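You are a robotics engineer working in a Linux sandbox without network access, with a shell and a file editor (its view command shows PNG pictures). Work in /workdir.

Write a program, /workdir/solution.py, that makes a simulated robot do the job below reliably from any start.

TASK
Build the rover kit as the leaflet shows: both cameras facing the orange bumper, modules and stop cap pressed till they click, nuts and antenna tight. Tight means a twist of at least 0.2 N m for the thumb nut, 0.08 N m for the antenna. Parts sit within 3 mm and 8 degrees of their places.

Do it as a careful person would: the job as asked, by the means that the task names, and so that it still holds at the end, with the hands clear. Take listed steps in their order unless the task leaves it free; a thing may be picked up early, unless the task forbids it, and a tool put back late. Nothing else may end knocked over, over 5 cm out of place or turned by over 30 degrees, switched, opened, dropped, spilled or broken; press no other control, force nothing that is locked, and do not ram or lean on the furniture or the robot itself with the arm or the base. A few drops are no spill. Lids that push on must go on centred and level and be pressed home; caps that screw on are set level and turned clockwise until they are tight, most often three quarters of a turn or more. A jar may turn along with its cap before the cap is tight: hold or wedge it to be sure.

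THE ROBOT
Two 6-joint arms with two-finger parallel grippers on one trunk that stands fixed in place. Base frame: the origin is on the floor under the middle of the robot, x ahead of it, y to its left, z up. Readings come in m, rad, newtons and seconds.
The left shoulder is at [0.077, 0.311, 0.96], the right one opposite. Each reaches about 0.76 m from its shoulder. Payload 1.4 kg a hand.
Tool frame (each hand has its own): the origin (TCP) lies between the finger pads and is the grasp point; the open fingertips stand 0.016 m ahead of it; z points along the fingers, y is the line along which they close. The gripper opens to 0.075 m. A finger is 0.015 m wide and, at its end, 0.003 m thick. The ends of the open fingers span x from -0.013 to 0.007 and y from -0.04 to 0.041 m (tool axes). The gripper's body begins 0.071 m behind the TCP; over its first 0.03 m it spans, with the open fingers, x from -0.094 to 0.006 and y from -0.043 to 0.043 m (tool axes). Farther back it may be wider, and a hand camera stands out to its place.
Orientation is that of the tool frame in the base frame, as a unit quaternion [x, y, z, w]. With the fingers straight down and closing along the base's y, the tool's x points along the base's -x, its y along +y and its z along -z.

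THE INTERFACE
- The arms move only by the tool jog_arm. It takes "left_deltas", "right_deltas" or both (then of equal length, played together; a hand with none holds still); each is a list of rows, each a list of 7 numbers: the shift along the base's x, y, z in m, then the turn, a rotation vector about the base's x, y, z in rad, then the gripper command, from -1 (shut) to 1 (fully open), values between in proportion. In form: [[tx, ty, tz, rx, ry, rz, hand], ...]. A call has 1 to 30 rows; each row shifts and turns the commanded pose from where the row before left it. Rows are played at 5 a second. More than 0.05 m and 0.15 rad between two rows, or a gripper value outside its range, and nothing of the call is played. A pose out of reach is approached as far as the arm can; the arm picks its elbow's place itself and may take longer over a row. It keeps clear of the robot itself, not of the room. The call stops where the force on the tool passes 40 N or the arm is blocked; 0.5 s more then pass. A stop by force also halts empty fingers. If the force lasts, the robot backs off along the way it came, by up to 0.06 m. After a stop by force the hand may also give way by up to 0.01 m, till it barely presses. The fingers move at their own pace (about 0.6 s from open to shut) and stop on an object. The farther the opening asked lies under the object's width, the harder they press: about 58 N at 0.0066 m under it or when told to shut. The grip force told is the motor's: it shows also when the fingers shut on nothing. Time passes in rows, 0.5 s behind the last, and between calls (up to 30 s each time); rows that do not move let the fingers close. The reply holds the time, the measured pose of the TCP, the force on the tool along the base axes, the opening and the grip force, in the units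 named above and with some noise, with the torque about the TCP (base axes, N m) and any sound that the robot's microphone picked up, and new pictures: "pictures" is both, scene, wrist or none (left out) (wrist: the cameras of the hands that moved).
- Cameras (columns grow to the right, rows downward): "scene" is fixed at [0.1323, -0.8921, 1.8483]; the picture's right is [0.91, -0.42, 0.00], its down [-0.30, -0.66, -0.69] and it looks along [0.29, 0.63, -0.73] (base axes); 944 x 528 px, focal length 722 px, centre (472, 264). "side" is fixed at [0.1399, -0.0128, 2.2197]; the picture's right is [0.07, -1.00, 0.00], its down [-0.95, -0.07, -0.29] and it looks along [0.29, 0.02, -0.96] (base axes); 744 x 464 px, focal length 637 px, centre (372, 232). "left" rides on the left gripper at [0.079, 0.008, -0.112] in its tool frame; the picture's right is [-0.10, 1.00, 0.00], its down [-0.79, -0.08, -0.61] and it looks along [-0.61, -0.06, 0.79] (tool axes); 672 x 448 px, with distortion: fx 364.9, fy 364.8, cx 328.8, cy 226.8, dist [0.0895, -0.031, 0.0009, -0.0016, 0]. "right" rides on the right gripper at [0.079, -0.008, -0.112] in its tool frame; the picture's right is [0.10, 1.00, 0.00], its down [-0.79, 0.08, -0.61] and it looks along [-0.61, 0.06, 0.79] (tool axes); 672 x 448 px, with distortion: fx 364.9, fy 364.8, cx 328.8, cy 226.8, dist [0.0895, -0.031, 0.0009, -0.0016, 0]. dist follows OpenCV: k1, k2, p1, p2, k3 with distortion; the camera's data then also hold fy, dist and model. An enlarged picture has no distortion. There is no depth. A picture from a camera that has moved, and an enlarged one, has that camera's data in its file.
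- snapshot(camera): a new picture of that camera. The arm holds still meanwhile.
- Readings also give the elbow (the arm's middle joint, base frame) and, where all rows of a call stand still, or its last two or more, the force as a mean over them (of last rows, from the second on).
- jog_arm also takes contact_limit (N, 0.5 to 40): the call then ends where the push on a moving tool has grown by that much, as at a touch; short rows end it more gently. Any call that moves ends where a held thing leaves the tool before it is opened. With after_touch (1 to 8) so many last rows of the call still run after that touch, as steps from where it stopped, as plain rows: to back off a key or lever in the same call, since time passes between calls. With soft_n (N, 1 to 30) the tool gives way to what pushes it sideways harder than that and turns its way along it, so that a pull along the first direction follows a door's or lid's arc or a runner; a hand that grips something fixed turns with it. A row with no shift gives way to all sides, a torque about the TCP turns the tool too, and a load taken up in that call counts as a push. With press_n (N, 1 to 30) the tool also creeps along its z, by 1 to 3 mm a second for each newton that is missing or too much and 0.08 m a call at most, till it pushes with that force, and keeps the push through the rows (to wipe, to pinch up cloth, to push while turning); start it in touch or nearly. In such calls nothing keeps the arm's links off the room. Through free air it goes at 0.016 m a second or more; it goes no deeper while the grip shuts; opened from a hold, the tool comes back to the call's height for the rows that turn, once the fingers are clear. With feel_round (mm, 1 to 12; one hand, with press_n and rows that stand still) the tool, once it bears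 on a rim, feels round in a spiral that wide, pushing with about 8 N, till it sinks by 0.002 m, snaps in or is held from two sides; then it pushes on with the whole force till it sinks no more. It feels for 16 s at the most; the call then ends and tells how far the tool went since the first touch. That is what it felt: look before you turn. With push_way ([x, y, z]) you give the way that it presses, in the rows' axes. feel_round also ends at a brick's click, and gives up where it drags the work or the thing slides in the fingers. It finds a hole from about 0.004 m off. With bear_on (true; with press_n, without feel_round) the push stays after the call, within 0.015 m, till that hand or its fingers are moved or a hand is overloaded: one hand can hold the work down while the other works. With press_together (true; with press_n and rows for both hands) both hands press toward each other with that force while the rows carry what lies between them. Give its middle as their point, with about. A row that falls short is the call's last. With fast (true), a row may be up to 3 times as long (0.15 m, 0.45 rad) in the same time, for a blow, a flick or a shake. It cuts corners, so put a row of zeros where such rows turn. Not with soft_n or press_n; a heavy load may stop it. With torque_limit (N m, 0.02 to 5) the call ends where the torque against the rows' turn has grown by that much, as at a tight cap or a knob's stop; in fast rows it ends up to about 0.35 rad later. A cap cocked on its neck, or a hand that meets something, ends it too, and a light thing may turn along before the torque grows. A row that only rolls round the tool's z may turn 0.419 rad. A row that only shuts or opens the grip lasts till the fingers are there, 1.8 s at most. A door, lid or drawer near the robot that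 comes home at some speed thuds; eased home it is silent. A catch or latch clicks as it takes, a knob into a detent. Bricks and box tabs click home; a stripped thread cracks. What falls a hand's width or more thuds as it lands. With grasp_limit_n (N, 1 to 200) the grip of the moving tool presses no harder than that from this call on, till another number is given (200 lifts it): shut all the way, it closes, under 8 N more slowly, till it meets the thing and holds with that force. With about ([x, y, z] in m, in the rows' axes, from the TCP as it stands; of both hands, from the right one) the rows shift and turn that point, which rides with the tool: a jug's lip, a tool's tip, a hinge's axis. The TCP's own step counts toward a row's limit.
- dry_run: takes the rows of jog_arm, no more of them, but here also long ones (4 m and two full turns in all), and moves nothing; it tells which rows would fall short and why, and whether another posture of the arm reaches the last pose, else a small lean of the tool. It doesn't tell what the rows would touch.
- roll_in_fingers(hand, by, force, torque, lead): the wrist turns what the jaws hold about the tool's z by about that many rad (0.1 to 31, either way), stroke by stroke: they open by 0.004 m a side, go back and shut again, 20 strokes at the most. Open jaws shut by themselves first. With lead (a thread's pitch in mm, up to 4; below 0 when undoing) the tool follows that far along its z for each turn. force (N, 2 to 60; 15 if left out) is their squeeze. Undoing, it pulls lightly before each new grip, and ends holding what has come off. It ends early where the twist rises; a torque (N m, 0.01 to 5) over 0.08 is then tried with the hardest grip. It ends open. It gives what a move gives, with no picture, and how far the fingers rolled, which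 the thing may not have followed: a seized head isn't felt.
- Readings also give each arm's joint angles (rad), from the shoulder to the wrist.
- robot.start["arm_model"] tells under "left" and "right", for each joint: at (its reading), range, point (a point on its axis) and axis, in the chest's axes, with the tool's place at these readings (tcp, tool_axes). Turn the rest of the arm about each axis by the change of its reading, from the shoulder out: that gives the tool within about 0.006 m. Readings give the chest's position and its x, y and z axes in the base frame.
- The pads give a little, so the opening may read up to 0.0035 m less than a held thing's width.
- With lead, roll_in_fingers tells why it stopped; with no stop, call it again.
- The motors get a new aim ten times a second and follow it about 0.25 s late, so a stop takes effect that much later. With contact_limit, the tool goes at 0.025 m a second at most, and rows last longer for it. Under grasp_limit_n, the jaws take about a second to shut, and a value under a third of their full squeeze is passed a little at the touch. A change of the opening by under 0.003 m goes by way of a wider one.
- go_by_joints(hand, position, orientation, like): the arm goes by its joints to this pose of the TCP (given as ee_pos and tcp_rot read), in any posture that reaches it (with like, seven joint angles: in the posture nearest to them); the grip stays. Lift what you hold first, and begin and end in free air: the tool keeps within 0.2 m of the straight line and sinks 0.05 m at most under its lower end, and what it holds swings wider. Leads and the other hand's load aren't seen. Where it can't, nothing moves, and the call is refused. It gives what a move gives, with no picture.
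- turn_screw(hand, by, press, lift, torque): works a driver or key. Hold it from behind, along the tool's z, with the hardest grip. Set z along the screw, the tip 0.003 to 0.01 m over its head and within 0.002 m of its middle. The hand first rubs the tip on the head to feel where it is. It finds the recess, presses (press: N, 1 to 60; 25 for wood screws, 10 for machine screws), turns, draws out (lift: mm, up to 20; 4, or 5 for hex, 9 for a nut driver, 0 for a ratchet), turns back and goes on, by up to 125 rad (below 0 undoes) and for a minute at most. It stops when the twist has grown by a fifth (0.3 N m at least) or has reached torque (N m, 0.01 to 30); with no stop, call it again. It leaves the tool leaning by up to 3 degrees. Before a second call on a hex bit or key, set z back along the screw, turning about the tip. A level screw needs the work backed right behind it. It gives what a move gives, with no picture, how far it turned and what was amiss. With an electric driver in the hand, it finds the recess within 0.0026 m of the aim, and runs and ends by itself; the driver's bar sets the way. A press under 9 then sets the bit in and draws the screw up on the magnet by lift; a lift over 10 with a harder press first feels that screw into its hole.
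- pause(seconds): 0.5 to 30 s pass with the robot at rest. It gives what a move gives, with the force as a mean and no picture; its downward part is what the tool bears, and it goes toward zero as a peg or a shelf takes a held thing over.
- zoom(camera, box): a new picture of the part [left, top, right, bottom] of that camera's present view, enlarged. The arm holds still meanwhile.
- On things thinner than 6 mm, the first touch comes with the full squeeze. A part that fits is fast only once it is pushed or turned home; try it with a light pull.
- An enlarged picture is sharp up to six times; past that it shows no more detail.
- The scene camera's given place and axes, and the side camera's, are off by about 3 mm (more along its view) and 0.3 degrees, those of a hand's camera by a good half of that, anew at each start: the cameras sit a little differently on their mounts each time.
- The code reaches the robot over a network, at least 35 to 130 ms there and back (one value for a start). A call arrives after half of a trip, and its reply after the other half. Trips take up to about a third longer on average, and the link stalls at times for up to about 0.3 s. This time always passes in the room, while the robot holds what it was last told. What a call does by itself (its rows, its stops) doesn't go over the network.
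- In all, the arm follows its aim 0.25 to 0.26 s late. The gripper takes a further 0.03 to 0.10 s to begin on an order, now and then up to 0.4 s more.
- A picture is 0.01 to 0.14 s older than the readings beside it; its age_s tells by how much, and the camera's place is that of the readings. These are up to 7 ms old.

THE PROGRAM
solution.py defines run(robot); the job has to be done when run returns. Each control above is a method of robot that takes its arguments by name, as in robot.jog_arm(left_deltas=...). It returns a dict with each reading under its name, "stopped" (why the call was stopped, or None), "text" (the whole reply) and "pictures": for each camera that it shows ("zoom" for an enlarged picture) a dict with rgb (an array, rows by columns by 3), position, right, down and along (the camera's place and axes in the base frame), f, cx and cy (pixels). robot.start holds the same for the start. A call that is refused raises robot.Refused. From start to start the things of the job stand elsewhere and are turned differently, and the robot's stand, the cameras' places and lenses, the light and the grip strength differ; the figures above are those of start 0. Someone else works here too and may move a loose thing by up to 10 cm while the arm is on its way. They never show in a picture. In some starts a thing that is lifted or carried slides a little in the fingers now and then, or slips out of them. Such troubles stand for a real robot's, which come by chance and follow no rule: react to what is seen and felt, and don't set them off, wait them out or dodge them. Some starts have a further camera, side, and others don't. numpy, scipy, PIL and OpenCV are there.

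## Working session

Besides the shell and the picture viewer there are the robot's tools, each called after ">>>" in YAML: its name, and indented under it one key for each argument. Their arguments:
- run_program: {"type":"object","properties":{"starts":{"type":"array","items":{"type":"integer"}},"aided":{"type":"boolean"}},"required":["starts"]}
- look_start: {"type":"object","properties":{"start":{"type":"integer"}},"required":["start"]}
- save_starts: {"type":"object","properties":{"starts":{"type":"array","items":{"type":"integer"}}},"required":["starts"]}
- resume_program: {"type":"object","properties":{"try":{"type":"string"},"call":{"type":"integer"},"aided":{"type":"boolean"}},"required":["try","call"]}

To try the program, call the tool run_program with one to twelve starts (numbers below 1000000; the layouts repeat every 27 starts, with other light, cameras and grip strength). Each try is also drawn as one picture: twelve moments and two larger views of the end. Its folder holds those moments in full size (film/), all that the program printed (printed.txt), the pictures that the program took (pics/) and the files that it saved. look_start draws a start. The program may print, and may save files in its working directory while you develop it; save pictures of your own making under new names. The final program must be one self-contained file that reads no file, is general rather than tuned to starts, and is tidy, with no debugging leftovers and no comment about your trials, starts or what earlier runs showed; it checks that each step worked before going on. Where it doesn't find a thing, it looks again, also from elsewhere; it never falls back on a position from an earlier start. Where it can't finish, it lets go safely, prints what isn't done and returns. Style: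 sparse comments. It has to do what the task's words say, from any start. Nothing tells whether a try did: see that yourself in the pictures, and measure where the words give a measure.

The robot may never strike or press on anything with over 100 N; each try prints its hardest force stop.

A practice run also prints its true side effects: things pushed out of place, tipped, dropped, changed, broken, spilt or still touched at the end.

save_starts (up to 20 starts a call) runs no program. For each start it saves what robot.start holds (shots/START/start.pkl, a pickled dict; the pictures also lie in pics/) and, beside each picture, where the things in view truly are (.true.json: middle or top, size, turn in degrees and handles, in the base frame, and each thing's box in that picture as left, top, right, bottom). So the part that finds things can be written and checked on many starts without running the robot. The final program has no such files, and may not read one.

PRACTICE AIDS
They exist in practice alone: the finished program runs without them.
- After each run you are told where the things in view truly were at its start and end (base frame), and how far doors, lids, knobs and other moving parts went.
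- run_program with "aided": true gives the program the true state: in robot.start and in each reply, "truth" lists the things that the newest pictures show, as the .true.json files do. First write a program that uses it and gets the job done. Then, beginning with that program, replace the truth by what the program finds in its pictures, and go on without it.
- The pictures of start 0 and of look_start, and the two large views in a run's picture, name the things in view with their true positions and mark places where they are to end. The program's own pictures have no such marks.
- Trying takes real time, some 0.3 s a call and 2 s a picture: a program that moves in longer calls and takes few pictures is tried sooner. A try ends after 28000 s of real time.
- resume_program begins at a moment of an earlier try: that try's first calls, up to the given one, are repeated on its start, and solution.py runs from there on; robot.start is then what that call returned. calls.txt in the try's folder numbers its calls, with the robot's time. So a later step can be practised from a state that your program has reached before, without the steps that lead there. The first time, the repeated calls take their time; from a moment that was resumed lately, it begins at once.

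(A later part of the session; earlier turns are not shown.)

```bash
cd /workdir; cat src/h_work.py
```

```text
# ---------------------------------------------------------------- picking up and setting on

SLIDERS = ('computer', 'lidar', 'battery', 'driver')


def down(force):
    return np.array([0, 0, -force, 0, 0, 0])


class Worker(Finder):
    def pick(self, hand, part, G, width):
        hold = inv(G) @ part.T

        def goal(z):
            return shifted(part.T @ inv(hold), z * UP)

        self.approach(hand, goal(0.03), opening(width), [goal(0)])
        if self.sight([hand], part, 2.0) < SEEN:
            raise Lost(part)
        self.move(hand, goal(0.015), 0.008)
        self.settle(hand, goal(0.015), 1.5 * MM, 2)
        self.move(hand, goal(0), 0.006)
        self.settle(hand, goal(0), 1.5 * MM, 2)
        self.grip(hand, 0)
        if not max(-0.005, -0.7 * width) < hand.width - width < 0.003:
            self.grip(hand, opening(width))
            self.move(hand, goal(0.035), 0.01)
            raise Lost(part, 'was missed by the fingers')
        self.home = part.parent, part.local
        self.belief.attach(part, hand.tool)
        hand.held, hand.span = part, hand.width
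        self.belief.loosen(part, np.array([0.7 * MM, MM, 0.7 * MM, DEG, DEG, DEG]), axes=hand.T)
        self.move(hand, shifted(hand.T, 0.028 * UP), 0.008)

    def relax(self, hand):
        self.follow(hand, [hand.T] * 2, down(0))

    def release(self, hand, host):
        part, hand.held = hand.held, None
        self.belief.attach(part, host)
        self.follow(hand, [hand.T] * 2, down(0.4))
        widths = [min(OPEN, hand.width + k * MM) for k in ((9, 13, 18, 25, 32) if hand.width > 0.005 else (5,))]
        self.grip(hand, max(widths, key=lambda w: min(self.room(hand, shifted(hand.T, z * UP), w, most=0.008) for z in (0, 0.015, 0.03))))

    def rise(self, hand, height=0.025):
        """Lifts the hand, and tilts it up where the arm would not reach otherwise."""
        T = shifted(hand.T, height * UP)
        ways = [swung(T, apply(T, TIP), a * DEG * turn(heading_of(T) * UP)[:, 1]) for a in (0, -3, 3, -6, 6, -10)]
        goal = max(ways, key=lambda T: min(0.28, hand.joints(T)[1]))
        self.move(hand, goal, 0.008)
        self.settle(hand, goal, 4 * MM, 2)

    def jostle(self):
        self.belief.loosen(self.named('base'), spread(0.4, 0, 0, 0.25))

    def off(self, part, seat):
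        """How far a part's foot lies from a seat, in base axes."""
        return gap(seat.T, part.T)

    def over(self, part, seat, height):
        return shifted(seat.T, height * UP) @ inv(part.local)

    def astray(self, part, seat):
        d = self.off(part, seat)
        return np.linalg.norm(d[:2]) + abs(d[5]) * part.model.radius * 0.6 * (part.name not in ROUND) + 0.015 * np.linalg.norm(d[3:5])

    def carry(self, hand, part, seat, entry):
        """Takes the held part to just over its seat, with the other hand looking on."""
        G = self.stance(hand, part, part.local, seat.T, entry + 0.008, hand.width + 3 * MM, -9)[1]
        if part.name in ROUND:
            seat.put(pose(seat.T[:3, 3], turn(UP * wrap(yaw_of(G @ part.local) - yaw_of(seat.T))) @ seat.T[:3, :3]))
        high = next((z for z in (0.02, 0.015) if hand.joints(shifted(G, (entry + z) * UP))[1] > 0.07), 0.01)
        poses = [shifted(G, z * UP) for z in (0, entry / 2, entry + high, entry)]
        other = self.other(hand)
        V = self.vantage(other, part, poses)

        def look_on():
            if np.abs(gap(other.T, V)).max() > 0.005 and self.apart(other, V) > 0.03:
                with suppress(NoWay):
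                    self.travel(other, V)

        look_on()
        self.approach(hand, poses[2], later=poses)
        look_on()

    def align(self, hand, part, seat, height):
        """Brings the held part over its seat by sight, coming down to this height."""
        for look in range(4):
            before = self.off(part, seat)
            if not self.watch(self.hands, part, 0.2 if look else 1.0):
                raise Failed(f'the {part.name} is not to be made out in the fingers')
            if look and np.linalg.norm((self.off(part, seat) - before)[:2]) < 1.5 * MM:
                break
            self.move(hand, self.over(part, seat, height + 0.003), 0.005)
        for _ in range(2):
            if self.astray(part, seat) < MM:
                break
            self.move(hand, self.over(part, seat, height), 0.005)

    def wiggle(self, hand, goal, radius, force):
        """Comes down to a pose, pushes lightly and circles there."""
        way = steps(hand.T, goal, 0.002) + [goal]
        circle = [s * np.array([np.cos(a), np.sin(a), 0]) for s, a in zip(np.linspace(0.5, 1.1, 10), np.arange(10))] + [np.zeros(3)]
        pushes = [down(0)] * len(way) + [np.r_[0.2 * radius * c, 0, 0, 0] + down(force * min(1, (i + 1) / 4)) for i, c in enumerate(circle)]
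        self.follow(hand, way + [shifted(goal, radius * MM * c) for c in circle], np.array(pushes))
        self.jostle()

    def enter(self, hand, part, seat, entry):
        """Gets the held part started on its seat."""
        for attempt in range(3):
            self.align(hand, part, seat, entry + 0.003)
            for radius in (1.3, 2.0, 3.0):
                self.wiggle(hand, self.over(part, seat, entry - MM), radius, 1.0 + radius / 3)
                if radius > 1.5 or self.off(part, seat)[2] > entry - 0.0045 or self.loose_deck(part):
                    self.watch(self.hands, part, 0.5)
                if self.off(part, seat)[2] < entry - 0.003:
                    return
            self.relax(hand)
            self.move(hand, self.over(part, seat, entry + 0.012), 0.005)
        raise Failed(f'the {part.name} does not go on')

    def lower(self, hand, part, seat):
        """Takes the held part down the posts in stages, and eases it where it binds."""
        for _ in range(12):
            height = self.off(part, seat)[2] - 0.02
            if height < 0.004:
                break
            goal = self.over(part, seat, height)
            self.follow(hand, steps(hand.T, goal, 0.007) + [goal], down(0))
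            if self.off(part, seat)[2] > height + 0.007:
                self.relax(hand)
                self.watch(self.hands, part, 1.0)
                self.wiggle(hand, self.over(part, seat, self.off(part, seat)[2] - 0.003), 2.0, 1.5)

    def press(self, hand, part, seat):
        """Pushes the held part home, harder if it should click and has not."""
        goal = self.over(part, seat, 0)
        path = steps(hand.T, goal, 0.007)
        self.follow(hand, path + [goal] * 2, np.array([down(0)] * len(path) + [down(1), down(2)]))
        for force in (3.5, 6):
            if part.name in CLICKS and not self.clicked and (force < 4 or part.name != 'stereo camera'):
                self.follow(hand, [goal] * 3, down(force))
        self.jostle()

    def set_down(self, hand, part, spot):
        self.carry(hand, part, spot, 0.003)
        self.watch(self.hands, part, 1.0)
        self.move(hand, self.over(part, spot, 0.004), 0.006)
        self.follow(hand, [self.over(part, spot, 0)] * 3, np.array([down(0), down(0.5), down(1)]))
        self.release(hand, spot.parent)
        self.rise(hand)
        self.belief.loosen(part, spread(1, 2, 2, 0))
        self.belief.know(part, flat(*part.local[:2, 3], spot.local[2, 3], yaw_of(part.local)), spread(50, 0.1, 0.1, 50))

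    def spots(self, part):
        """Free places where a part could be set down, the nearest first."""
        deck, spots = self.named('top deck'), []
        if deck.parent and part.model.radius < 0.025:
            spots += [Frame(flat(x * MM, y * MM, 5 * MM), deck) for x, y in ((-38, -12), (-42, -55), (36, -5), (0, -72))]
        turns = [0] if part.name in ROUND else [0, 18, -18, 35, -35]
        bench = [flat(x, y, BENCH, yaw_of(part.T) + a * DEG) for x in np.arange(0.45, 0.63, 0.04) for y in np.arange(-0.4, 0.45, 0.05) for a in turns]
        spots += [Frame(T) for T in sorted(bench, key=lambda T: np.linalg.norm(gap(part.T, T) * (1, 1, 0, 0, 0, 0.08)))]
        others = [b for b in self.parts if b is not part]
        return [s for s in spots if clearance([Body('', part.model, shifted(s.T, 0.012 * UP))], others, 0.01) > 0.008]

    def detour(self, part, goal, rise, least, lead_in):
        """A free place from which a part is easier to take to its goal, and the way there that lead_in gives."""
        best = least + 0.15, None, None
        for spot in self.spots(part)[:130]:
            onward = self.ease_from(part, spot.T, goal, rise, best[0])
            if onward > best[0] + 0.05:
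                ease, *way = lead_in(spot)
                if ease > least + 0.1 and ease + 0.3 > best[0] + 0.05:
                    best = min(onward, ease + 0.3), spot, way
            if best[0] > 0.7:
                break
        return best[1:]

    def relay(self, part, goal, rise, least):
        """Sets a part down where a hand can take it on to its goal."""
        if self.plan(part, part.T, 0.02)[0] < least + 0.1:
            return False
        spot, way = self.detour(part, goal, rise, least, lambda spot: self.plan(part, spot.T, 0.02))
        if spot:
            self.pick(way[0], part, *way[1:])
            self.set_down(way[0], part, spot)
        return bool(spot)

    def drag(self, part, goal, rise, least):
        """Slides a flat part over the bench under two fingertips, to where it can be picked up."""
        hand = self.left if part.T[1, 3] > 0 else self.right
        top = apply(part.T, part.model.corners[:, 2].max() * UP)
        width = np.ptp(part.model.solids[-1].corners[:, 1]) * (0.5 if part.name in ROUND else 0.85)
        others = [b for b in self.parts if b is not part]

        def slide(spot):
            return [part.T] + steps(part.T, spot.T, 0.012, 0.08)

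        def lead_in(spot):
            if spot.parent or clearance([Body('', part.model, T) for T in slide(spot)[3:]], others, 0.01) < 0.006:
                return 0, None
            return self.touch(hand, [(top, slide(spot))], part, width)

        spot, way = self.detour(part, goal, rise, least, lead_in)
        if not spot:
            return False
        path = way[0]
        hold = inv(part.T) @ path[0]
        self.approach(hand, shifted(path[0], 0.025 * UP), width, path[::4])
        if self.sight([hand], part, 2.0) < SEEN:
            raise Lost(part)
        path = [T @ hold for T in slide(spot)]
        self.move(hand, shifted(path[0], 0.003 * UP), 0.008)
        self.follow(hand, [path[0]] * 3, np.array([down(1), down(3), down(4)]))
        hold = inv(hand.T) @ part.T
        self.follow(hand, path, np.r_[2.5 * unit(path[-1][:3, 3] - path[0][:3, 3]), 0, 0, 0] + down(4))
        self.relax(hand)
        T = hand.T @ hold
        part.local = flat(*T[:2, 3], BENCH, yaw_of(T))
        self.rise(hand, 0.04)
        if self.sight([hand], part, 5.0) < DIM:
            raise Lost(part)
        return True

    def fetch(self, part, goal, rise):
        """Picks a part up with the hand that can take it to its goal; gives that hand."""
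        for moves in range(7):
            ease, hand, G, width = self.plan(part, goal, rise)
            slide, carry = part.name in SLIDERS and ease < (0.45 if moves else 0.3), ease < (0.3 if moves else 0.55)
            if moves == 6 or not (slide and self.drag(part, goal, rise, ease) or carry and self.relay(part, goal, rise, ease)):
                break
        if hand is None:
            raise Lost(part, 'is out of reach')
        self.pick(hand, part, G, width)
        return hand

    def lean_on(self, hand, G, force):
        self.move(hand, shifted(G, 0.003 * UP), 0.008)
        self.follow(hand, [G] * 4, np.outer((0, 0.3, 0.7, 1), down(force)))

    def steady(self, hand, deck, others=()):
        """The easiest way to set the fingertips on the rear of the plywood deck."""
        points = (-40.5, 44, 16.7), (40.5, 44, 16.7), (-58, 45, 4.7), (58, 45, 4.7)
        return self.touch(hand, [(apply(deck.T, np.array(p) * MM), [deck.T]) for p in points], deck, 0.008, others)

    def level(self, deck):
        """Presses the rear of the plywood deck down if it has tipped."""
        for force in (5, 7, 9):
            if lean_of(deck.local) < 1.5 * DEG:
                break
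            ease, path, hand = max(((*self.steady(h, deck), h) for h in self.hands), key=lambda s: s[0])
            if path is None:
                raise Failed('the rear of the plywood deck is out of reach')
            self.approach(hand, shifted(path[0], 0.022 * UP), 0.008, path)
            self.lean_on(hand, path[0], force)
            self.relax(hand)
            self.rise(hand, 0.035)
            self.jostle()
            self.sight([hand], deck, 0.2)

    def tap(self, part):
        """Presses on a part with the fingertips till it clicks; the other hand keeps a loose deck from tipping."""
        top = apply(part.T, part.model.corners[:, 2].max() * UP)
        hand = max(self.hands, key=lambda h: self.touch(h, [(top, [part.T])], part, 0.008)[0] + 0.3 * (np.linalg.norm(h.T[:3, 3] - top) < 0.08))
        path = self.touch(hand, [(top, [part.T])], part, 0.008)[1]
        if path is None:
            raise Failed(f'the top of the {part.name} is out of reach')
        G, other, deck, hold = path[0], self.other(hand), self.loose_deck(part), None
        self.approach(hand, shifted(G, 0.022 * UP), 0.008, [G])
        with suppress(NoWay):
            path = deck and self.steady(other, deck, hand.shape() + hand.shape(G) + hand.shape(shifted(G, 0.03 * UP)))[1]
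            if path:
                self.travel(other, shifted(path[0], 0.022 * UP), 0.008)
                self.lean_on(other, path[0], 6)
                hold = other
        self.lean_on(hand, G, 2)
        for force in (4, 6, 8, 10, 12, 15):
            if self.clicked or deck and force > 8 or not self.follow(hand, [G] * 3, down(force)):
                break
        for h in [hand, hold] if hold else [hand]:
            self.relax(h)
            self.rise(h)
        self.jostle()
        self.sight([hand], part, 0.5, 1, 0.5)

    def screw(self, part, seat):
        """Runs a nut or the antenna down stroke by stroke, with a grip that slips, and then tightens it."""
        squeeze, torque = THREADS[part.name]
        width = GRIPS[part.name][0][1] * MM
        wide = opening(width)

        def height():
            return self.off(part, seat)[2]

        def axis():
            return shifted(seat.T, max(0, height()) * UP)

        def stroke():
            return [axis() @ G for G in arc]

        def swing(to):
            poses = stroke()
            at = int(np.argmin([np.linalg.norm(gap(hand.T, G)[3:]) for G in poses]))
            way = poses[at:to + 1] if at < to else poses[to:at + 1][::-1]
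            if self.play({hand: [wide] + hand.orders(steps(hand.T, poses[at], 0.006)[:-1] + way)}):
                hand.learn()

        def look():
            self.jostle()
            for up in (0.6, 2):
                if self.sight([hand], part, 0.05, up, 0.05) > DIM + 0.05:
                    return
            self.rise(hand)
            raise Lost(part)

        self.belief.know(part, pose(seat.local[:3, 3] + height() * UP, turn(yaw_of(part.local) * UP)), spread(0.25, 50, 0.4, 50))
        hand, arc = max(((h, self.arc(h, part, axis())) for h in self.hands), key=lambda a: len(a[1]) + 2 * self.near(a[0], part))
        if len(arc) < 3:
            raise Failed(f'there is no room to turn the {part.name}')
        lookout = int(np.argmax([self.visible(part, seat.T, (G @ hand.mount)[:3, 3]) - 0.012 * i - 0.05 * (i > 0) for i, G in enumerate(arc)]))
        arc = [inv(axis()) @ G for G in arc]
        if not self.near(hand, part) or min(self.apart(hand, G) for G in stroke()) < 0.04:
            if self.near(hand, part):
                self.rise(hand)
            self.approach(hand, shifted(stroke()[len(arc) // 2], 0.025 * UP), wide, stroke())
            look()
            self.move(hand, stroke()[len(arc) // 2], 0.008)
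        stalled, stops = False, 0
        for count in range(150):
            looking = count % max(2, 20 // len(arc)) == 0 or stalled
            if looking:
                swing(lookout)
                look()
            if lookout or not looking:
                swing(0)
            poses = stroke()
            self.settle(hand, poses[0], 2 * MM, 3)
            if stalled or height() < 0.2 * MM:
                self.grip(hand, 0, 2.5 * squeeze)
                start, firm = hand.T, abs(hand.width - width) < 0.004
                slow = [G for A, B in zip(poses, poses[1:8]) for G in steps(A, B, 0.01, 0.036)]
                stalled = not self.follow(hand, slow, down(0), torque_limit=torque) and 'torque' in self.stop
                tight = stalled and firm and height() < SEATED[part.name] and (not stops or abs(gap(start, hand.T)[5]) < 22 * DEG)
                stops = stops + 1 if tight else 0
                if stops == 2:
                    break
            else:
                stalled = not self.play({hand: [0.0] + hand.orders(poses[1:], down(0.5))}, grasp_limit_n=squeeze, torque_limit=0.4 * torque)
        self.grip(hand, wide)
        self.rise(hand)
        if stops < 2:
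            raise Failed(f'the {part.name} does not get tight')

    def near(self, hand, part):
        return np.linalg.norm(hand.T[:3, 3] - part.T[:3, 3]) < 0.04

    def seat(self, name, index):
        host, places, entry = SEATS[name]
        return Frame(pose(np.array(places[index]) * MM), self.named(host)), entry * MM

    def started(self, part, seat, entry):
        d = self.off(part, seat)
        return np.linalg.norm(d[:2]) < 0.004 and d[2] < entry - 0.002

    def mount(self, part, seat, entry):
        if 'spacer' in part.name:
            # It slides down the last bit by itself, which leaves more room for the hand.
            seat, entry = Frame(shifted(seat.local, 0.012 * UP), seat.parent), entry - 0.012
        hand = self.holder(part) or self.fetch(part, seat.T, entry + 0.008)
        self.clicked = False
        if not self.started(part, seat, entry):
            self.carry(hand, part, seat, entry)
            self.enter(hand, part, seat, entry)
        if part.name not in THREADS:
            self.lower(hand, part, seat)
            self.press(hand, part, seat)
        self.release(hand, seat.parent)
        if 'spacer' in part.name:
            part.put(shifted(part.T, -(self.off(part, seat)[2] + 0.012) * UP))
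        if part.name not in THREADS:
            self.rise(hand)
        if self.sight(self.hands, part, 1, 1.5, 1) < DIM:
            self.rise(hand)
            raise Lost(part)

    def fasten(self, part, seat):
        deck = part is not self.loose_deck(part) and self.loose_deck(part)
        if part.name in THREADS:
            self.screw(part, seat)
        elif part.name in CLICKS and not self.clicked:
            if deck:
                self.level(deck)
            self.tap(part)
        if deck:
            self.level(deck)
```

```bash
cd /workdir; cat dev/tail.py dev/e16.py dev/mk.sh dev/mockall.sh dev/ms.sh dev/rs.sh; wc -l dev/mock.py; cat dev/lk.py
```

```text
# ======== development helpers
import sys, traceback, pickle, time, base64, zlib
np.set_printoptions(precision=1,suppress=True,linewidth=200)
DBG=dict(calls=0,n=0,log=[],t=0,quiet=False)
def draw(view,edges,gamma=0.7):
    im=(255*(view.rgb/255.)**gamma).astype(np.uint8)
    for e in edges:
        if e.view is not view or not len(e): continue
        for uv,w in zip(e.place(),e.support()):
            cv2.circle(im,tuple(int(x) for x in uv*16),12,(0,255,255) if w>0.4 else (255,0,255),-1,cv2.LINE_AA,4)
    return im
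def mm(d): return ' '.join('%.1f'%x for x in np.r_[d[:3]/MM,d[3:]/DEG])
def say(*a): print('%d/%.0f'%(DBG['calls'],DBG['t']),*a)
_fit=fit
def fit(belief,views,bodies,scene,*a,**k):
    edges=_fit(belief,views,bodies,scene,*a,**k); DBG['edges']=edges; DBG.setdefault('fits',[]).append(([draw(v,edges) for v in views],views,edges,[support(edges,b) for b in bodies],list(bodies),support(edges)[0]))
    return edges
def save_fit(part=None,share=None):
    fits=DBG.pop('fits',[])
    if not fits: return ''
    ims,views,edges,sup,bodies,whole=fits[-1] if part is None else min(fits,key=lambda f:abs(min(f[3][f[4].index(part)][0],f[5]+0.25)-share))
    for im,v in zip(ims,views):
        if v.frame.parent is not None: im=im[::-1,::-1]
        cv2.imwrite('v%04d.jpg'%v.number,im[...,::-1],[cv2.IMWRITE_JPEG_QUALITY,85])
    return 'v%s x%d all %.2f '%([v.number for v in views],len(fits),whole)+' '.join('%s %.2f/%d'%(b.name[:5],*s) for b,s in zip(bodies,sup) if s[1]>12 and (b is part or b.name=='base' or s[0]<0.5))
class Spy:
    def __init__(s,robot): s.robot=robot; s.start=robot.start; s.Refused=robot.Refused
    def __getattr__(s,name):
        def call(**k):
            t0=time.time(); r=getattr(s.robot,name)(**k); W=DBG.setdefault('wall',{}); W[name]=W.get(name,0)+time.time()-t0; DBG['calls']+=1; DBG['t']=r.get('time',DBG['t'])
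            if name!='zoom': DBG['reply']=r
            extra=[l for l in r.get('text','').split('\n') if l.startswith('heard') or (name!='zoom' and l and l.split(':')[0] not in r and not l.startswith('stops so far'))]
            if extra or r.get('stopped'): say('   >>',name,extra,r.get('stopped') or '')
            return r
        return call
def wrap_method(cls,name,before=None,after=None):
    f=getattr(cls,name)
    def g(self,*a,**k):
        x=before(self,*a,**k) if before else None
        r=f(self,*a,**k)
        if after: after(self,r,x,*a,**k)
        return r
    setattr(cls,name,g)
def _number(self,r,x,*a): r.number=DBG['calls']
wrap_method(Rig,'picture',after=_number)
def _track(self,r,x,hands,part,*a,**k):
    s=DBG.get('seat'); say('  track',save_fit(part,r),'| moved',mm(gap(x,part.T)),*(('deck %.1f'%(rotvec(self.loose_deck(part).local[:3,:3])[0]/DEG),) if self.loose_deck(part) else ()),*(('| off',mm(gap(s.T,part.T))) if s is not None and np.linalg.norm(gap(s.T,part.T)[:2])<0.03 else ()))
wrap_method(Finder,'track',lambda self,hands,part,*a,**k:(DBG.pop('fits',0),part.T)[1],_track)
wrap_method(Finder,'spot',after=lambda self,r,x,part,places,hand=None:say('  spot',part.name,hand and hand.side,r))
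def _confirm(self,r,x,part,camera,*a):
    fits=DBG.pop('fits',[]); t=[]
    for ims,views,edges,sup,bodies,whole in fits:
        v=views[0]; sh=support(edges) if False else (sum(a*b for a,b in sup)/max(1,sum(b for a,b in sup)),sum(b for a,b in sup)); t.append((sh[0],v.number,sh[1],ims[0]))
    for n in {x[1] for x in t}: cv2.imwrite('v%04d.jpg'%n,max((x for x in t if x[1]==n),key=lambda x:x[0])[3][...,::-1],[cv2.IMWRITE_JPEG_QUALITY,85])
    say('  confirm',part.name,camera,r,'at %.0f %.0f %.0f yaw %.0f |'%(*(part.T[:3,3]*1000),yaw_of(part.T)/DEG),' '.join('v%d:%.2f/%d'%(x[1],x[0],x[2]) for x in t))
wrap_method(Finder,'confirm',lambda *a:DBG.pop('fits',0),_confirm)
def _cal(self,r,x,hand):
    for ims,views,edges,sup,bodies,whole in DBG.pop('fits',[]):
        cv2.imwrite('v%04d.jpg'%views[0].number,ims[0][::-1,::-1,::-1]); say('  calibrate',hand.side,'v%d'%views[0].number,' '.join('%s %.2f/%d'%(b.name[:5],*s) for b,s in zip(bodies,sup) if s[1]>25))
    say('  offsets',hand.flange.offsets/DEG)
wrap_method(Finder,'calibrate',lambda *a:DBG.pop('fits',0),_cal)
def _survey(self,r,x):
    for b in self.parts: say('PART',b.name,'%.1f %.1f %.1f %.1f'%(*(b.T[:3,3]*1000),yaw_of(b.T)/DEG))
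wrap_method(Finder,'survey',after=_survey)
wrap_method(Planner,'arc',after=lambda self,r,x,hand,part,T:say('ARC',hand.side,len(r),*(('%.0f..%.0f tilt %.0f'%(heading_of(r[0])/DEG,heading_of(r[-1])/DEG,tilt_of(r[0])),) if r else ())))
for _n in ('relay','drag','tap','level','screw','find','set_down','recover','review'): wrap_method(Worker,_n,(lambda n:lambda self,*a,**k:say('>',n.upper()))(_n))
wrap_method(Builder,'shift_base',after=lambda self,r,x,goal,low:say('base off',mm(gap(goal,self.named('base').T)),'at',mm(np.r_[goal[:3,3],0,0,0])[:-18]))
def _follow(self,r,x,hand,path,push=None,**k):
    F=None if push is None else np.broadcast_to(push,(len(path),6))[-1]
    DBG['log'].append(dict(side=hand.side,q0=x[0],order0=x[1],q=hand.q,order=hand.order,lead=hand.lead,push=F,held=hand.held and hand.held.name,n=len(path),ok=r,offset=x[2],aimed=hand.aimed))
    if not DBG['quiet']: say('   ',hand.side[0],'move n',len(path),'err',mm(gap(path[-1],hand.T)),*(() if push is None else ('push',F[:3],'F',DBG['reply'][hand.side+'_contact_force'],'M',DBG['reply'][hand.side+'_moment'])),'w %.1f e %.0f'%(hand.width*1000,hand.q[2]/DEG))
    DBG.setdefault('elbow',[]).append((hand.q[2]/DEG,hand.side[0],sys._getframe(2).f_code.co_name+'/'+sys._getframe(3).f_code.co_name))
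wrap_method(Rig,'follow',lambda self,hand,*a,**k:(hand.q,hand.order,hand.offset),_follow)
wrap_method(Rig,'grip',after=lambda self,r,x,hand,*a,**k:say('   ',hand.side[0],'grip w %.1f'%(hand.width*1000),DBG['reply'][hand.side+'_finger_force']))
def tilt_of(T): return np.arccos(-T[2,2])/DEG
wrap_method(Planner,'plan',lambda *a,**k:time.process_time(),lambda self,r,x,part,*a,**k:sys._getframe(2).f_code.co_name=='fetch' and say('PLAN',part.name,'%.2f'%r[0],*((r[1].side,'tilt %.0f head %.0f'%(tilt_of(r[2]),heading_of(r[2])/DEG)) if r[1] else ()),'%.1fs'%(time.process_time()-x)))
def _carry(self,hand,part,seat,*a): DBG['seat']=seat
wrap_method(Worker,'carry',_carry)
wrap_method(Rig,'route',lambda *a:time.process_time(),lambda self,r,x,hand,goal,width,margin:(r is None or time.process_time()-x>4) and say('    route',hand.side,margin,r and len(r),'%.1fs'%(time.process_time()-x)))
def known_world(rig,W,side=1.0):
    M=kit_models()
    for n,T in W:
        b=Body(n,M[n],np.array(T)); rig.parts.append(b); rig.belief.loosen(b,spread(side,0.05,0.02,0 if n in ROUND else 0.7))
        if 'deck' in n:
            b=Body('bars',M['bars'],shifted(np.array(T),-0.016*UP)); rig.parts.append(b)
def part(rig,n,i=0): return [b for b in rig.parts if b.name==n][i]
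def state(rig,h,tag=''):
    r=DBG['reply']; s=h.side
    say(tag,'tool',mm(np.r_[h.T[:3,3],0,0,0])[:-12],'F',r[s+'_contact_force'],'M',r[s+'_moment'],'w',r[s+'_grip_width'],r[s+'_finger_force'],'lead',mm(gap(forward(h.q)[0],h.order)),r['stopped'])
# checkpoints
import io, types
def _reg():
    return {k:v for k,v in globals().items() if isinstance(v,type) and v.__module__==__name__}
class _P(pickle.Pickler):
    def persistent_id(s,o):
        if isinstance(o,type) and o.__name__ in _reg() and _reg()[o.__name__] is o: return ('class',o.__name__)
        if isinstance(o,Model): return ('model',s.names.get(id(o)))
        if isinstance(o,Spy): return ('robot',0)
class _U(pickle.Unpickler):
    def persistent_load(s,p): return {'class':lambda n:_reg()[n],'model':lambda n:s.M.get(n) or gripper_model(0.075),'robot':lambda n:s.robot}[p[0]](p[1])
def checkpoint(rig,tag):
    f=io.BytesIO(); p=_P(f,4); p.names={id(m):n for n,m in rig.models.items()}
    p.dump((rig.__dict__,DBG['calls'],tag))
    open('ck_%04d.pkl'%DBG['calls'],'wb').write(zlib.compress(f.getvalue())); say('==== checkpoint',tag)
    pickle.dump(DBG['log'],open('log.pkl','wb'))
def restore(cls,robot,text):
    u=_U(io.BytesIO(zlib.decompress(base64.b85decode(text)))); u.M=kit_models(); u.robot=robot
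    d,DBG['calls'],tag=u.load(); rig=cls.__new__(cls); rig.__dict__.update(d)
    for h in rig.hands: h.tool.model=gripper_model(round(h.width,3))
    return rig,tag
T0=time.time(); GUARD=20000
def script(robot,stages,cls=None):
    cls=cls or Worker; robot=Spy(robot); names=[n for n,_ in stages]
    if 'CK' in globals(): rig,tag=restore(cls,robot,CK); stages=stages[names.index(tag):]
    else: rig=cls(robot)
    try:
        for n,f in stages:
            if DBG['calls']: checkpoint(rig,n)
            DBG['seat']=None; DBG['elbow']=[]
            if time.time()-T0>GUARD and n[0].isdigit(): say('TIME GUARD'); continue
            try: f(rig); DBG['elbow'] and say('ELBOW %.0f %s %s'%min(DBG['elbow']))
            except Failed as e:
                if not n[0].isdigit() or int(n.split()[0])<15 or any(h.held for h in rig.hands): raise
                say('FAILED (going on)',e)
    except Failed as e: say('FAILED',e)
    except Exception: say('CRASH',traceback.format_exc())
    finally: pickle.dump(DBG['log'],open('log.pkl','wb')); say('wall',{k:round(v) for k,v in DBG.get('wall',{}).items()},'cpu %.0f'%time.process_time()); print(' '*1500)


_steps=Builder.steps
def _st(self):
    for i,(n,f) in enumerate(_steps(self)):
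        def g(i=i,n=n,f=f):
            if DBG['calls']: checkpoint(self,'%d %s'%(i,n))
            DBG['seat']=None; DBG['elbow']=[]; DBG['rig']=self
            f(); DBG['elbow'] and say('ELBOW %.0f %s %s'%min(DBG['elbow']))
        yield n,g
Builder.steps=_st
_run=run
def run(robot):
    try:
        _run(Spy(robot)); rig=DBG['rig']; checkpoint(rig,'end'); p=apply(rig.named('base').T,(0,0,0.13))
        for c in ('scene','left','right'): cv2.imwrite('end_%s.jpg'%c,rig.picture(c,p,0.33).rgb[::(1 if c=='scene' else -1),::(1 if c=='scene' else -1),::-1])
    except Exception: say('CRASH',traceback.format_exc())
    finally: pickle.dump(DBG['log'],open('log.pkl','wb')); say('wall',{k:round(v) for k,v in DBG.get('wall',{}).items()},'cpu %.0f'%time.process_time()); print(' '*1500)
#!/bin/bash
cd /workdir; cat src/[a-y]_*.py dev/tail.py "${@/#/dev/}" > solution.py; python3 -m py_compile solution.py; date
#!/bin/bash
# mockall.sh starts...
cd /workdir; cat src/[a-y]_*.py dev/tail.py dev/e16.py > /tmp/mock_src.py
export OMP_NUM_THREADS=1 OPENBLAS_NUM_THREADS=1 SRC=/tmp/mock_src.py
echo "$@" | tr ' ' '\n' | xargs -P 2 -I{} sh -c 'python3 dev/mock.py {} > /tmp/mock_{}.txt 2>&1'
#!/bin/bash
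for s in "$@"; do echo "######## $s"; grep -E "====|PLAN|ARC|> |ELBOW|FAIL|CRASH|Error|reach|REACH|way|not " /tmp/mock_$s.txt | grep -v "checkpoint\|>>" | cut -c1-100 | sed -E 's/^[0-9]+\/[0-9]+ +//; s/ [0-9.]+s$//; s/PLAN [a-z ]+ ([01])/\1/; s/==== ([0-9]+) (...).*/| \1\2/; s/ELBOW (-?[0-9]+) .*\/(.*)/e\1(\2)/; s/left/l/; s/right/r/; s/ tilt / t/; s/ head / h/' | tr '\n' ' '; echo; done
#!/bin/bash
for d in "$@"; do echo "######## $d"; grep -vE "^[0-9]+/[0-9]+ +(track|[lr] move|[lr] grip|PART|calibrate|offsets|confirm|base off|wall|ARC|route|spot)|^ *$|torque|> SCREW|> LEVEL|> SET_DOWN" $d/printed.txt | cut -c1-120 | sed -E 's/^[0-9]+\/[0-9]+ +//; s/ [0-9.]+s$//; s/PLAN [a-z ]+ ([01]\.[0-9]+).*/\1/; s/==== checkpoint ([0-9]+) (...).*/| \1\2/; s/ELBOW (-?[0-9]+) .*/e\1/; s/>> [a-z_]+ \[.heard: (.*).\]/*\1*/' | tr '\n' ' '; echo; done
79 dev/mock.py
exec(open('/workdir/dev/t21.py').read().split("if __name__")[0])
from PIL import Image
def picfile(d,n):
    calls=[int(l.split()[0]) for l in open(d+'/calls.txt') if l.split()[-1]=='zoom']
    files=sorted(glob.glob(d+'/pics/*_zoom.png'),key=lambda f:int(os.path.basename(f).split('_')[0]))
    return files[calls.index(n)]
def loadpic(d,n):
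    f=picfile(d,n); p=json.load(open(f[:-3]+'json')); p['rgb']=np.array(Image.open(f).convert('RGB')); return p
def ck(d,tag):
    s=int(d.split('start')[1].strip('/'))
    n=[int(l.split('/')[0]) for l in open(d+'/printed.txt') if '==== checkpoint '+tag in l][0]
    return loadck(d+'/ck_%04d.pkl'%n,s)[0]
```

```bash
cd /workdir; grep -n "" runs/025_start20/printed.txt | cut -c1-200 | awk '/computer/ && !s {s=1} s' | grep -v PART | tail -120 | head -150
```

```text
244:278/420 ELBOW -48 r move/rise
245:278/420 ==== checkpoint 9 turn of the base
246:281/450   track v[281] x1 all 0.74 base 0.72/291 | moved 0.0 -1.1 0.0 -0.0 0.0 -0.0
247:282/453     l move n 4 err -0.8 -0.0 1.4 -0.1 -0.1 -0.1 w 23.9 e -14
248:285/459   track v[285] x1 all 0.78 base 0.78/258 | moved 0.2 0.9 0.0 -0.0 0.0 0.2
249:286/461     r move n 5 err -0.7 -0.4 -0.9 0.1 0.1 -0.2 w 23.8 e -12
250:296/473   track v[295, 296] x1 all 0.75 base 0.73/546 | moved 0.1 -0.9 0.0 -0.0 0.0 -2.0
251:296/473 base off -1.3 -2.3 -0.1 -0.0 0.0 -2.3 at 590.6 47.9
252:299/494   track v[299] x1 all 0.76 base 0.71/309 | moved -0.1 -0.3 0.0 0.0 -0.0 0.2
253:300/496     l move n 4 err -0.9 0.7 -0.2 0.1 0.2 0.1 w 23.9 e 10
254:303/499   track v[303] x1 all 0.78 base 0.75/250 | moved 0.0 0.2 0.0 0.0 -0.0 -0.1
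255:304/501     r move n 4 err 0.3 0.6 0.0 -0.1 -0.2 0.2 w 23.6 e -12
256:316/516   track v[315, 316] x1 all 0.75 base 0.73/485 | moved 0.9 -4.7 0.0 0.0 0.0 -5.2
257:316/516 base off 3.5 -6.3 0.0 0.0 0.0 -4.0 at 590.0 50.0
258:316/516 ELBOW -14 l move/shift_base
259:316/516 ==== checkpoint 10 computer
260:316/516 PLAN computer 0.10 1.2s
261:316/516 > DRAG
262:319/532   track v[319] x1 all 0.83 compu 0.83/129 | moved -0.1 1.1 -0.0 -0.0 -0.0 0.1
263:320/533     l move n 3 err 1.6 0.4 0.9 0.2 -0.3 0.1 w 40.7 e -48
264:321/535     l move n 3 err -0.6 -0.5 -2.4 0.0 0.1 -0.0 push [ 0  0 -4] F [-10.6, -2.1, 5.2] M [-0.04, -0.15, 0.01] w 40.7 e -47
265:322/538     l move n 12 err -21.8 -2.3 -24.3 -0.8 5.1 -0.5 push [-2.5 -0.4 -4. ] F [1.0, 0.2, 1.2] M [-0.03, -0.09, -0.09] w 40.7 e 1
266:323/539     l move n 2 err -0.0 -0.0 0.7 0.1 -0.2 0.3 push [0 0 0] F [5.9, 1.0, -1.9] M [0.0, 0.11, -0.03] w 40.7 e 1
267:324/541     l move n 6 err -0.2 -0.1 -0.8 0.1 -0.3 -0.0 w 40.7 e 1
268:326/542   track v[326] x4 all 0.07 compu 0.07/129 | moved 0.0 0.0 0.0 0.0 0.0 0.0
269:the computer is not where it was
270:326/542 > RECOVER
271:328/553 > REVIEW
272:333/554   confirm computer scene True at 732 414 740 yaw -88 | v333:0.69/123
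273:334/554   track v[334] x1 all 0.72 base 0.70/17 compu 0.70/125 | moved -0.0 -1.2 2.1 0.8 0.9 0.2
274:334/554   spot computer None True
275:334/554 PLAN computer 0.10 1.1s
276:334/554 > DRAG
277:337/572   track v[337] x1 all 0.82 compu 0.82/131 | moved -0.0 1.7 -1.2 -0.3 -0.7 0.2
278:338/574     l move n 3 err -1.3 -0.3 -3.4 -0.0 0.1 -0.2 w 40.7 e -45
279:339/575     l move n 3 err -2.1 1.1 -1.8 0.0 0.8 0.1 push [ 0  0 -4] F [1.1, 0.7, 3.7] M [0.13, 0.04, 0.0] w 40.7 e -46
280:340/578     l move n 12 err -20.2 -1.9 -24.4 -0.5 5.4 -0.4 push [-2.5 -0.4 -4. ] F [4.9, 1.1, -1.9] M [-0.06, -0.04, -0.03] w 40.7 e 2
281:341/579     l move n 2 err -0.6 0.5 0.9 0.2 0.1 0.2 push [0 0 0] F [6.7, -0.6, -3.4] M [0.03, 0.11, 0.02] w 40.7 e 2
282:342/581     l move n 6 err 1.4 0.2 0.4 0.1 -0.1 0.1 w 40.7 e 1
283:344/582   track v[344] x4 all 0.08 compu 0.08/127 | moved 0.0 0.0 0.0 0.0 0.0 0.0
284:the computer is not where it was
285:344/582 > RECOVER
286:345/588 > REVIEW
287:350/589   confirm computer scene True at 732 414 740 yaw -88 | v350:0.69/123
288:351/589   track v[351] x1 all 0.73 base 0.77/16 compu 0.70/125 | moved 0.0 -1.2 2.0 0.9 0.8 0.1
289:351/589   spot computer None True
290:351/589 PLAN computer 0.10 1.1s
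291:351/589 > DRAG
292:354/605   track v[354] x1 all 0.82 compu 0.82/131 | moved -0.2 1.8 -1.0 -0.4 -0.6 0.3
293:355/607     l move n 3 err -0.7 -0.8 -1.5 -0.1 0.2 -0.2 w 40.7 e -45
294:356/608     l move n 3 err -1.3 0.7 -2.5 0.3 0.5 0.1 push [ 0  0 -4] F [-3.4, -0.1, 3.5] M [0.06, -0.03, -0.06] w 40.7 e -46
295:357/612     l move n 12 err -21.2 -0.5 -24.3 -0.5 5.4 -0.1 push [-2.5 -0.4 -4. ] F [4.4, 0.2, -0.7] M [-0.02, 0.02, 0.0] w 40.7 e 2
296:358/613     l move n 2 err 1.3 -0.2 0.6 0.0 -0.3 -0.0 push [0 0 0] F [1.7, -0.1, -1.2] M [-0.01, -0.06, 0.01] w 40.7 e 2
297:359/615     l move n 6 err 1.1 -0.1 0.5 0.2 -0.1 -0.1 w 40.7 e 1
298:361/616   track v[361] x4 all 0.26 compu 0.26/134 | moved 0.0 0.0 0.0 0.0 0.0 0.0
299:the computer is not where it was
300:361/616 > RECOVER
301:362/621 > REVIEW
302:367/622   confirm computer scene True at 732 414 740 yaw -89 | v367:0.66/122
303:368/622   track v[368] x3 all 0.74 base 0.79/16 compu 0.72/124 | moved 1.8 -14.0 10.0 0.7 0.8 0.1
304:368/622   spot computer None True
305:368/622 PLAN computer 0.10 1.0s
306:368/622 > DRAG
307:371/640   track v[371] x1 all 0.81 compu 0.81/90 | moved -2.2 14.6 -8.6 -0.1 -0.6 0.2
308:372/642     l move n 5 err -1.0 -0.6 -1.7 -0.1 0.2 -0.2 w 40.7 e -45
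309:373/643     l move n 3 err -0.6 1.5 -1.7 0.2 0.4 0.4 push [ 0  0 -4] F [7.6, 1.1, 1.9] M [0.03, 0.07, -0.04] w 40.7 e -46
310:374/646     l move n 12 err -21.1 -1.2 -24.5 -0.6 5.3 -0.1 push [-2.5 -0.4 -4. ] F [6.2, 0.2, 0.5] M [-0.02, 0.02, 0.0] w 40.7 e 3
311:375/647     l move n 2 err 0.5 0.2 0.9 0.1 -0.1 0.1 push [0 0 0] F [3.8, 0.2, -3.3] M [0.03, -0.07, -0.03] w 40.7 e 3
312:376/649     l move n 6 err 0.1 0.2 0.6 0.2 -0.4 0.2 w 40.7 e 3
313:378/650   track v[378] x4 all 0.15 compu 0.15/139 | moved 0.0 0.0 0.0 0.0 0.0 0.0
314:the computer is not where it was
315:378/650 > RECOVER
316:379/655 > REVIEW
317:384/656   confirm computer scene True at 729 413 740 yaw -90 | v384:0.65/121
318:385/656   track v[385] x4 all 0.70 base 0.76/26 compu 0.65/120 | moved 0.0 -1.3 0.8 -0.5 0.7 0.2
319:385/656   spot computer None True
320:385/656 PLAN computer 0.10 0.8s
321:385/656 > DRAG
322:388/674   track v[388] x1 all 0.83 compu 0.83/131 | moved -0.5 2.5 -0.2 0.2 -0.6 -0.3
323:389/675     l move n 3 err 0.7 -1.5 -0.4 -0.1 0.2 -0.0 w 40.7 e -44
324:390/676     l move n 3 err -0.8 -0.3 -1.4 -0.1 0.1 -0.2 push [ 0  0 -4] F [5.8, 0.9, 2.6] M [0.02, 0.04, -0.05] w 40.7 e -43
325:391/679     l move n 11 err -20.3 -1.8 -23.9 -0.6 5.1 -0.4 push [-2.5 -0.4 -4. ] F [4.9, 0.8, -0.7] M [-0.02, -0.05, -0.02] w 40.7 e 2
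326:392/680     l move n 2 err 0.1 0.1 0.1 0.2 -0.1 0.1 push [0 0 0] F [1.7, 0.4, -0.4] M [0.01, -0.01, 0.02] w 40.7 e 2
327:393/682     l move n 6 err 0.3 0.4 -0.1 0.1 -0.0 0.1 w 40.7 e 1
328:395/683   track v[395] x4 all 0.17 compu 0.17/138 | moved 0.0 0.0 0.0 0.0 0.0 0.0
329:the computer is not where it was
330:395/683 > RECOVER
331:396/689 > REVIEW
332:401/690   confirm computer scene True at 727 414 740 yaw -88 | v401:0.67/123
333:402/690   track v[402] x1 all 0.73 base 0.79/33 compu 0.68/123 | moved 0.0 -1.3 0.8 -0.6 0.5 0.1
334:402/690   spot computer None True
335:402/690 PLAN computer 0.10 0.9s
336:402/690 > DRAG
337:405/705   track v[405] x1 all 0.83 compu 0.83/130 | moved -0.2 1.8 -0.2 0.2 -0.5 -0.3
338:406/706     l move n 3 err 0.2 -0.1 1.6 0.2 -0.3 -0.2 w 40.7 e -42
339:407/708     l move n 3 err -2.1 -0.4 -2.2 -0.2 0.5 0.0 push [ 0  0 -4] F [1.8, 0.8, 4.1] M [-0.05, 0.05, 0.02] w 40.7 e -42
340:408/711     l move n 11 err -19.3 -1.7 -24.1 -0.3 4.9 -0.5 push [-2.5 -0.4 -4. ] F [4.9, 0.9, 0.4] M [-0.05, -0.01, -0.04] w 41.0 e 1
341:409/712     l move n 2 err -0.8 0.4 0.5 0.2 0.0 0.3 push [0 0 0] F [1.3, -0.5, -0.2] M [0.03, -0.07, -0.01] w 40.5 e 1
342:410/714     l move n 6 err 0.0 0.1 -1.7 0.1 -0.2 0.0 w 40.5 e 1
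343:412/715   track v[412] x4 all 0.24 compu 0.24/108 | moved 0.0 0.0 0.0 0.0 0.0 0.0
344:the computer is not where it was
345:412/715 > RECOVER
346:413/720 > REVIEW
347:418/721   confirm computer scene True at 725 414 740 yaw -86 | v418:0.71/126
348:419/721   track v[419] x1 all 0.75 base 0.79/43 compu 0.73/139 | moved -0.2 -0.9 1.8 0.7 2.3 0.0
349:419/721   spot computer None True
350:419/721 PLAN computer 0.10 1.0s
351:419/721 > DRAG
352:422/737   track v[422] x1 all 0.70 compu 0.70/129 | moved -0.8 1.7 -1.4 -0.2 -0.3 -0.4
353:423/738     l move n 4 err -0.8 -1.1 -0.2 -0.1 0.1 -0.2 w 40.5 e -41
354:424/740     l move n 3 err -1.8 0.4 -0.9 0.3 0.5 0.1 push [ 0  0 -4] F [-4.5, -1.6, 3.2] M [-0.05, -0.12, 0.0] w 40.5 e -41
355:425/743     l move n 11 err -19.9 -2.0 -24.7 -0.3 5.4 -0.4 push [-2.5 -0.4 -4. ] F [1.4, 1.1, 0.0] M [-0.04, -0.1, -0.05] w 40.5 e 4
356:426/744     l move n 2 err -0.5 0.4 0.5 0.1 -0.0 0.1 push [0 0 0] F [-0.2, -0.3, -0.9] M [0.0, -0.06, -0.01] w 40.5 e 4
357:427/746     l move n 6 err 1.0 0.6 1.5 0.2 -0.1 0.2 w 40.5 e 3
358:429/747   track v[429] x4 all 0.29 compu 0.29/136 | moved 0.0 0.0 0.0 0.0 0.0 0.0
359:the computer is not where it was
360:Stopped: the computer could not be fitted. Not done: computer, long spacer, long spacer, long spacer, top deck, nut, nut, nut, stop cap, lidar, antenna, mast.
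361:431/754 ==== checkpoint end
362:435/755 wall {'jog_arm': 781, 'pause': 97, 'zoom': 310} cpu 242
363:                                                                                                                                                                                                    
```

```bash
cd /workdir; cut -c1-190 runs/025_start19/printed.txt | awk '/checkpoint 8 /{s=1} /checkpoint 9 /{s=0} s' | head -90
```

```text
255/418 ==== checkpoint 8 stereo camera
255/418 PLAN stereo camera 0.94 right tilt 44 head 98 0.6s
258/426   track v[258] x1 all 0.70 base 0.52/151 drive 0.41/18 stere 0.76/80 | moved 0.1 0.2 -0.0 -0.0 -0.0 0.1 deck -0.0
259/428     r move n 2 err -1.1 0.2 -0.1 -0.1 0.1 -0.1 w 37.8 e 9
260/429     r move n 3 err 0.2 -0.6 -0.4 0.2 -0.2 -0.2 w 37.8 e 10
261/430     r grip w 23.3 50.2
the stereo camera slipped out
262/432 > RECOVER
263/433    >> jog_arm [] stopped in row 1 (right hand): the held thing left the tool; the commanded pose is now the measured one
266/447 > REVIEW
271/448   confirm stereo camera scene True at 465 -218 740 yaw -82 | v271:0.83/232 v271:0.81/133
272/448   track v[272] x1 all 0.80 stere 0.82/232 | moved 0.1 0.5 -1.0 -0.1 0.1 0.0 deck -0.0
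272/448   spot stereo camera None True
272/448 PLAN stereo camera 0.95 right tilt 44 head 98 0.3s
276/465   track v[276] x1 all 0.70 base 0.53/152 drive 0.49/30 stere 0.77/109 | moved -0.1 0.3 0.8 0.0 -0.0 -0.1 deck -0.3
277/467     r move n 2 err -1.1 0.9 -3.7 -0.2 0.2 0.3 w 37.9 e 8
278/468     r move n 1 err -0.0 0.1 -0.6 -0.2 0.4 0.1 w 37.9 e 7
279/469     r move n 3 err 0.9 -0.2 -0.2 -0.2 -0.1 0.0 w 37.9 e 8
280/470     r grip w 23.2 49.6
281/471     r move n 4 err 1.2 -0.5 1.4 0.0 0.0 0.1 w 23.2 e 6
286/485   track v[285, 286] x2 all 0.78 base 0.77/267 stere 0.77/265 | moved 0.1 -0.2 -3.9 4.2 -2.2 -0.3 deck -0.0 | off -0.6 -0.8 23.6 4.7 -2.4 -0.3
287/491     r move n 3 err 9.8 8.5 28.0 3.0 -3.8 0.0 w 23.2 e -70
290/492   track v[289, 290] x13 all 0.66 base 0.78/179 rack 0.31/68 stere 0.68/279 | moved -18.4 -10.4 -35.0 -3.5 4.5 -0.2 deck 5.6 | off -7.2 -0.4 7.2 1.8 5.9 -0.6
291/509     r move n 2 err -5.4 -4.0 -11.8 -1.3 2.1 0.1 w 23.2 e -53
294/511   track v[293, 294] x13 all 0.67 base 0.71/385 stere 0.74/283 | moved 7.5 3.3 6.8 0.9 -1.2 -0.3 deck 2.6 | off 0.2 -2.0 7.3 -1.7 -2.0 0.0
295/526     r move n 2 err 0.5 0.8 -0.9 0.1 -0.1 0.3 w 23.2 e -61
298/528   track v[297, 298] x12 all 0.73 base 0.73/371 stere 0.70/289 | moved -1.4 -0.2 -1.2 0.2 -0.3 1.0 deck 0.1 | off 0.9 0.0 9.4 -0.7 -2.8 1.9
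299/540     r move n 1 err 3.6 3.5 8.1 1.4 -2.1 0.5 w 23.2 e -66
300/541    >> jog_arm [] stopped in row 2 (right hand): the force on the tool passed its limit at 40 N (the readings are from after the stop); the commanded pose is now the measured one
301/542     r move n 2 err -0.6 0.7 -4.6 0.2 -0.4 0.7 w 23.2 e -67
302/546    >> jog_arm [] stopped in row 16 (right hand): the force on the tool passed its limit at 40 N (the readings are from after the stop); the commanded pose is now the measured one
303/548     r move n 13 err -5.9 -2.2 -11.4 -0.4 1.4 0.2 push [ 0.   0.  -1.4] F [7.4, 5.1, 1.4] M [-0.11, 0.12, 0.01] w 23.2 e -62
305/548   track v[304, 305] x2 all 0.75 base 0.71/359 stere 0.80/285 | moved 3.2 -1.2 7.9 0.5 -1.4 -0.4 deck 7.6 | off -3.7 -2.8 7.2 3.2 6.7 -0.3
306/555    >> jog_arm ['heard: snap'] 
306/555     r move n 15 err -0.4 -3.8 -4.3 -0.5 0.2 -0.2 push [ 0.   0.  -1.7] F [4.7, 4.6, 1.9] M [0.07, -0.07, -0.07] w 23.2 e -46
309/556   track v[308, 309] x2 all 0.74 base 0.72/320 stere 0.76/286 | moved 0.2 3.5 -1.1 0.3 -0.6 0.3 deck 7.0 | off 0.3 -0.4 0.5 -0.5 -0.9 0.2
310/560     r move n 3 err -1.6 1.1 1.2 0.6 -0.4 0.3 push [ 0  0 -2] F [8.0, 6.8, 1.7] M [-0.19, 0.02, 0.0] w 23.2 e -45
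311/562     r move n 2 err -0.3 -0.5 0.4 0.3 -0.5 0.0 push [ 0.   0.  -0.4] F [1.3, 1.5, 1.2] M [-0.26, 0.04, 0.01] w 23.2 e -42
312/563     r grip w 48.1 0.1
313/564     r move n 4 err -2.4 -2.3 2.6 -0.1 0.1 -0.2 w 48.1 e -45
316/565   track v[315, 316] x3 all 0.76 base 0.75/346 stere 0.79/339 | moved 0.9 -1.4 3.1 2.0 6.0 0.2 deck 0.3 | off 0.2 -0.4 -0.1 -0.1 -0.5 0.1
316/565 > LEVEL
316/565 ELBOW -70 r move/align
```

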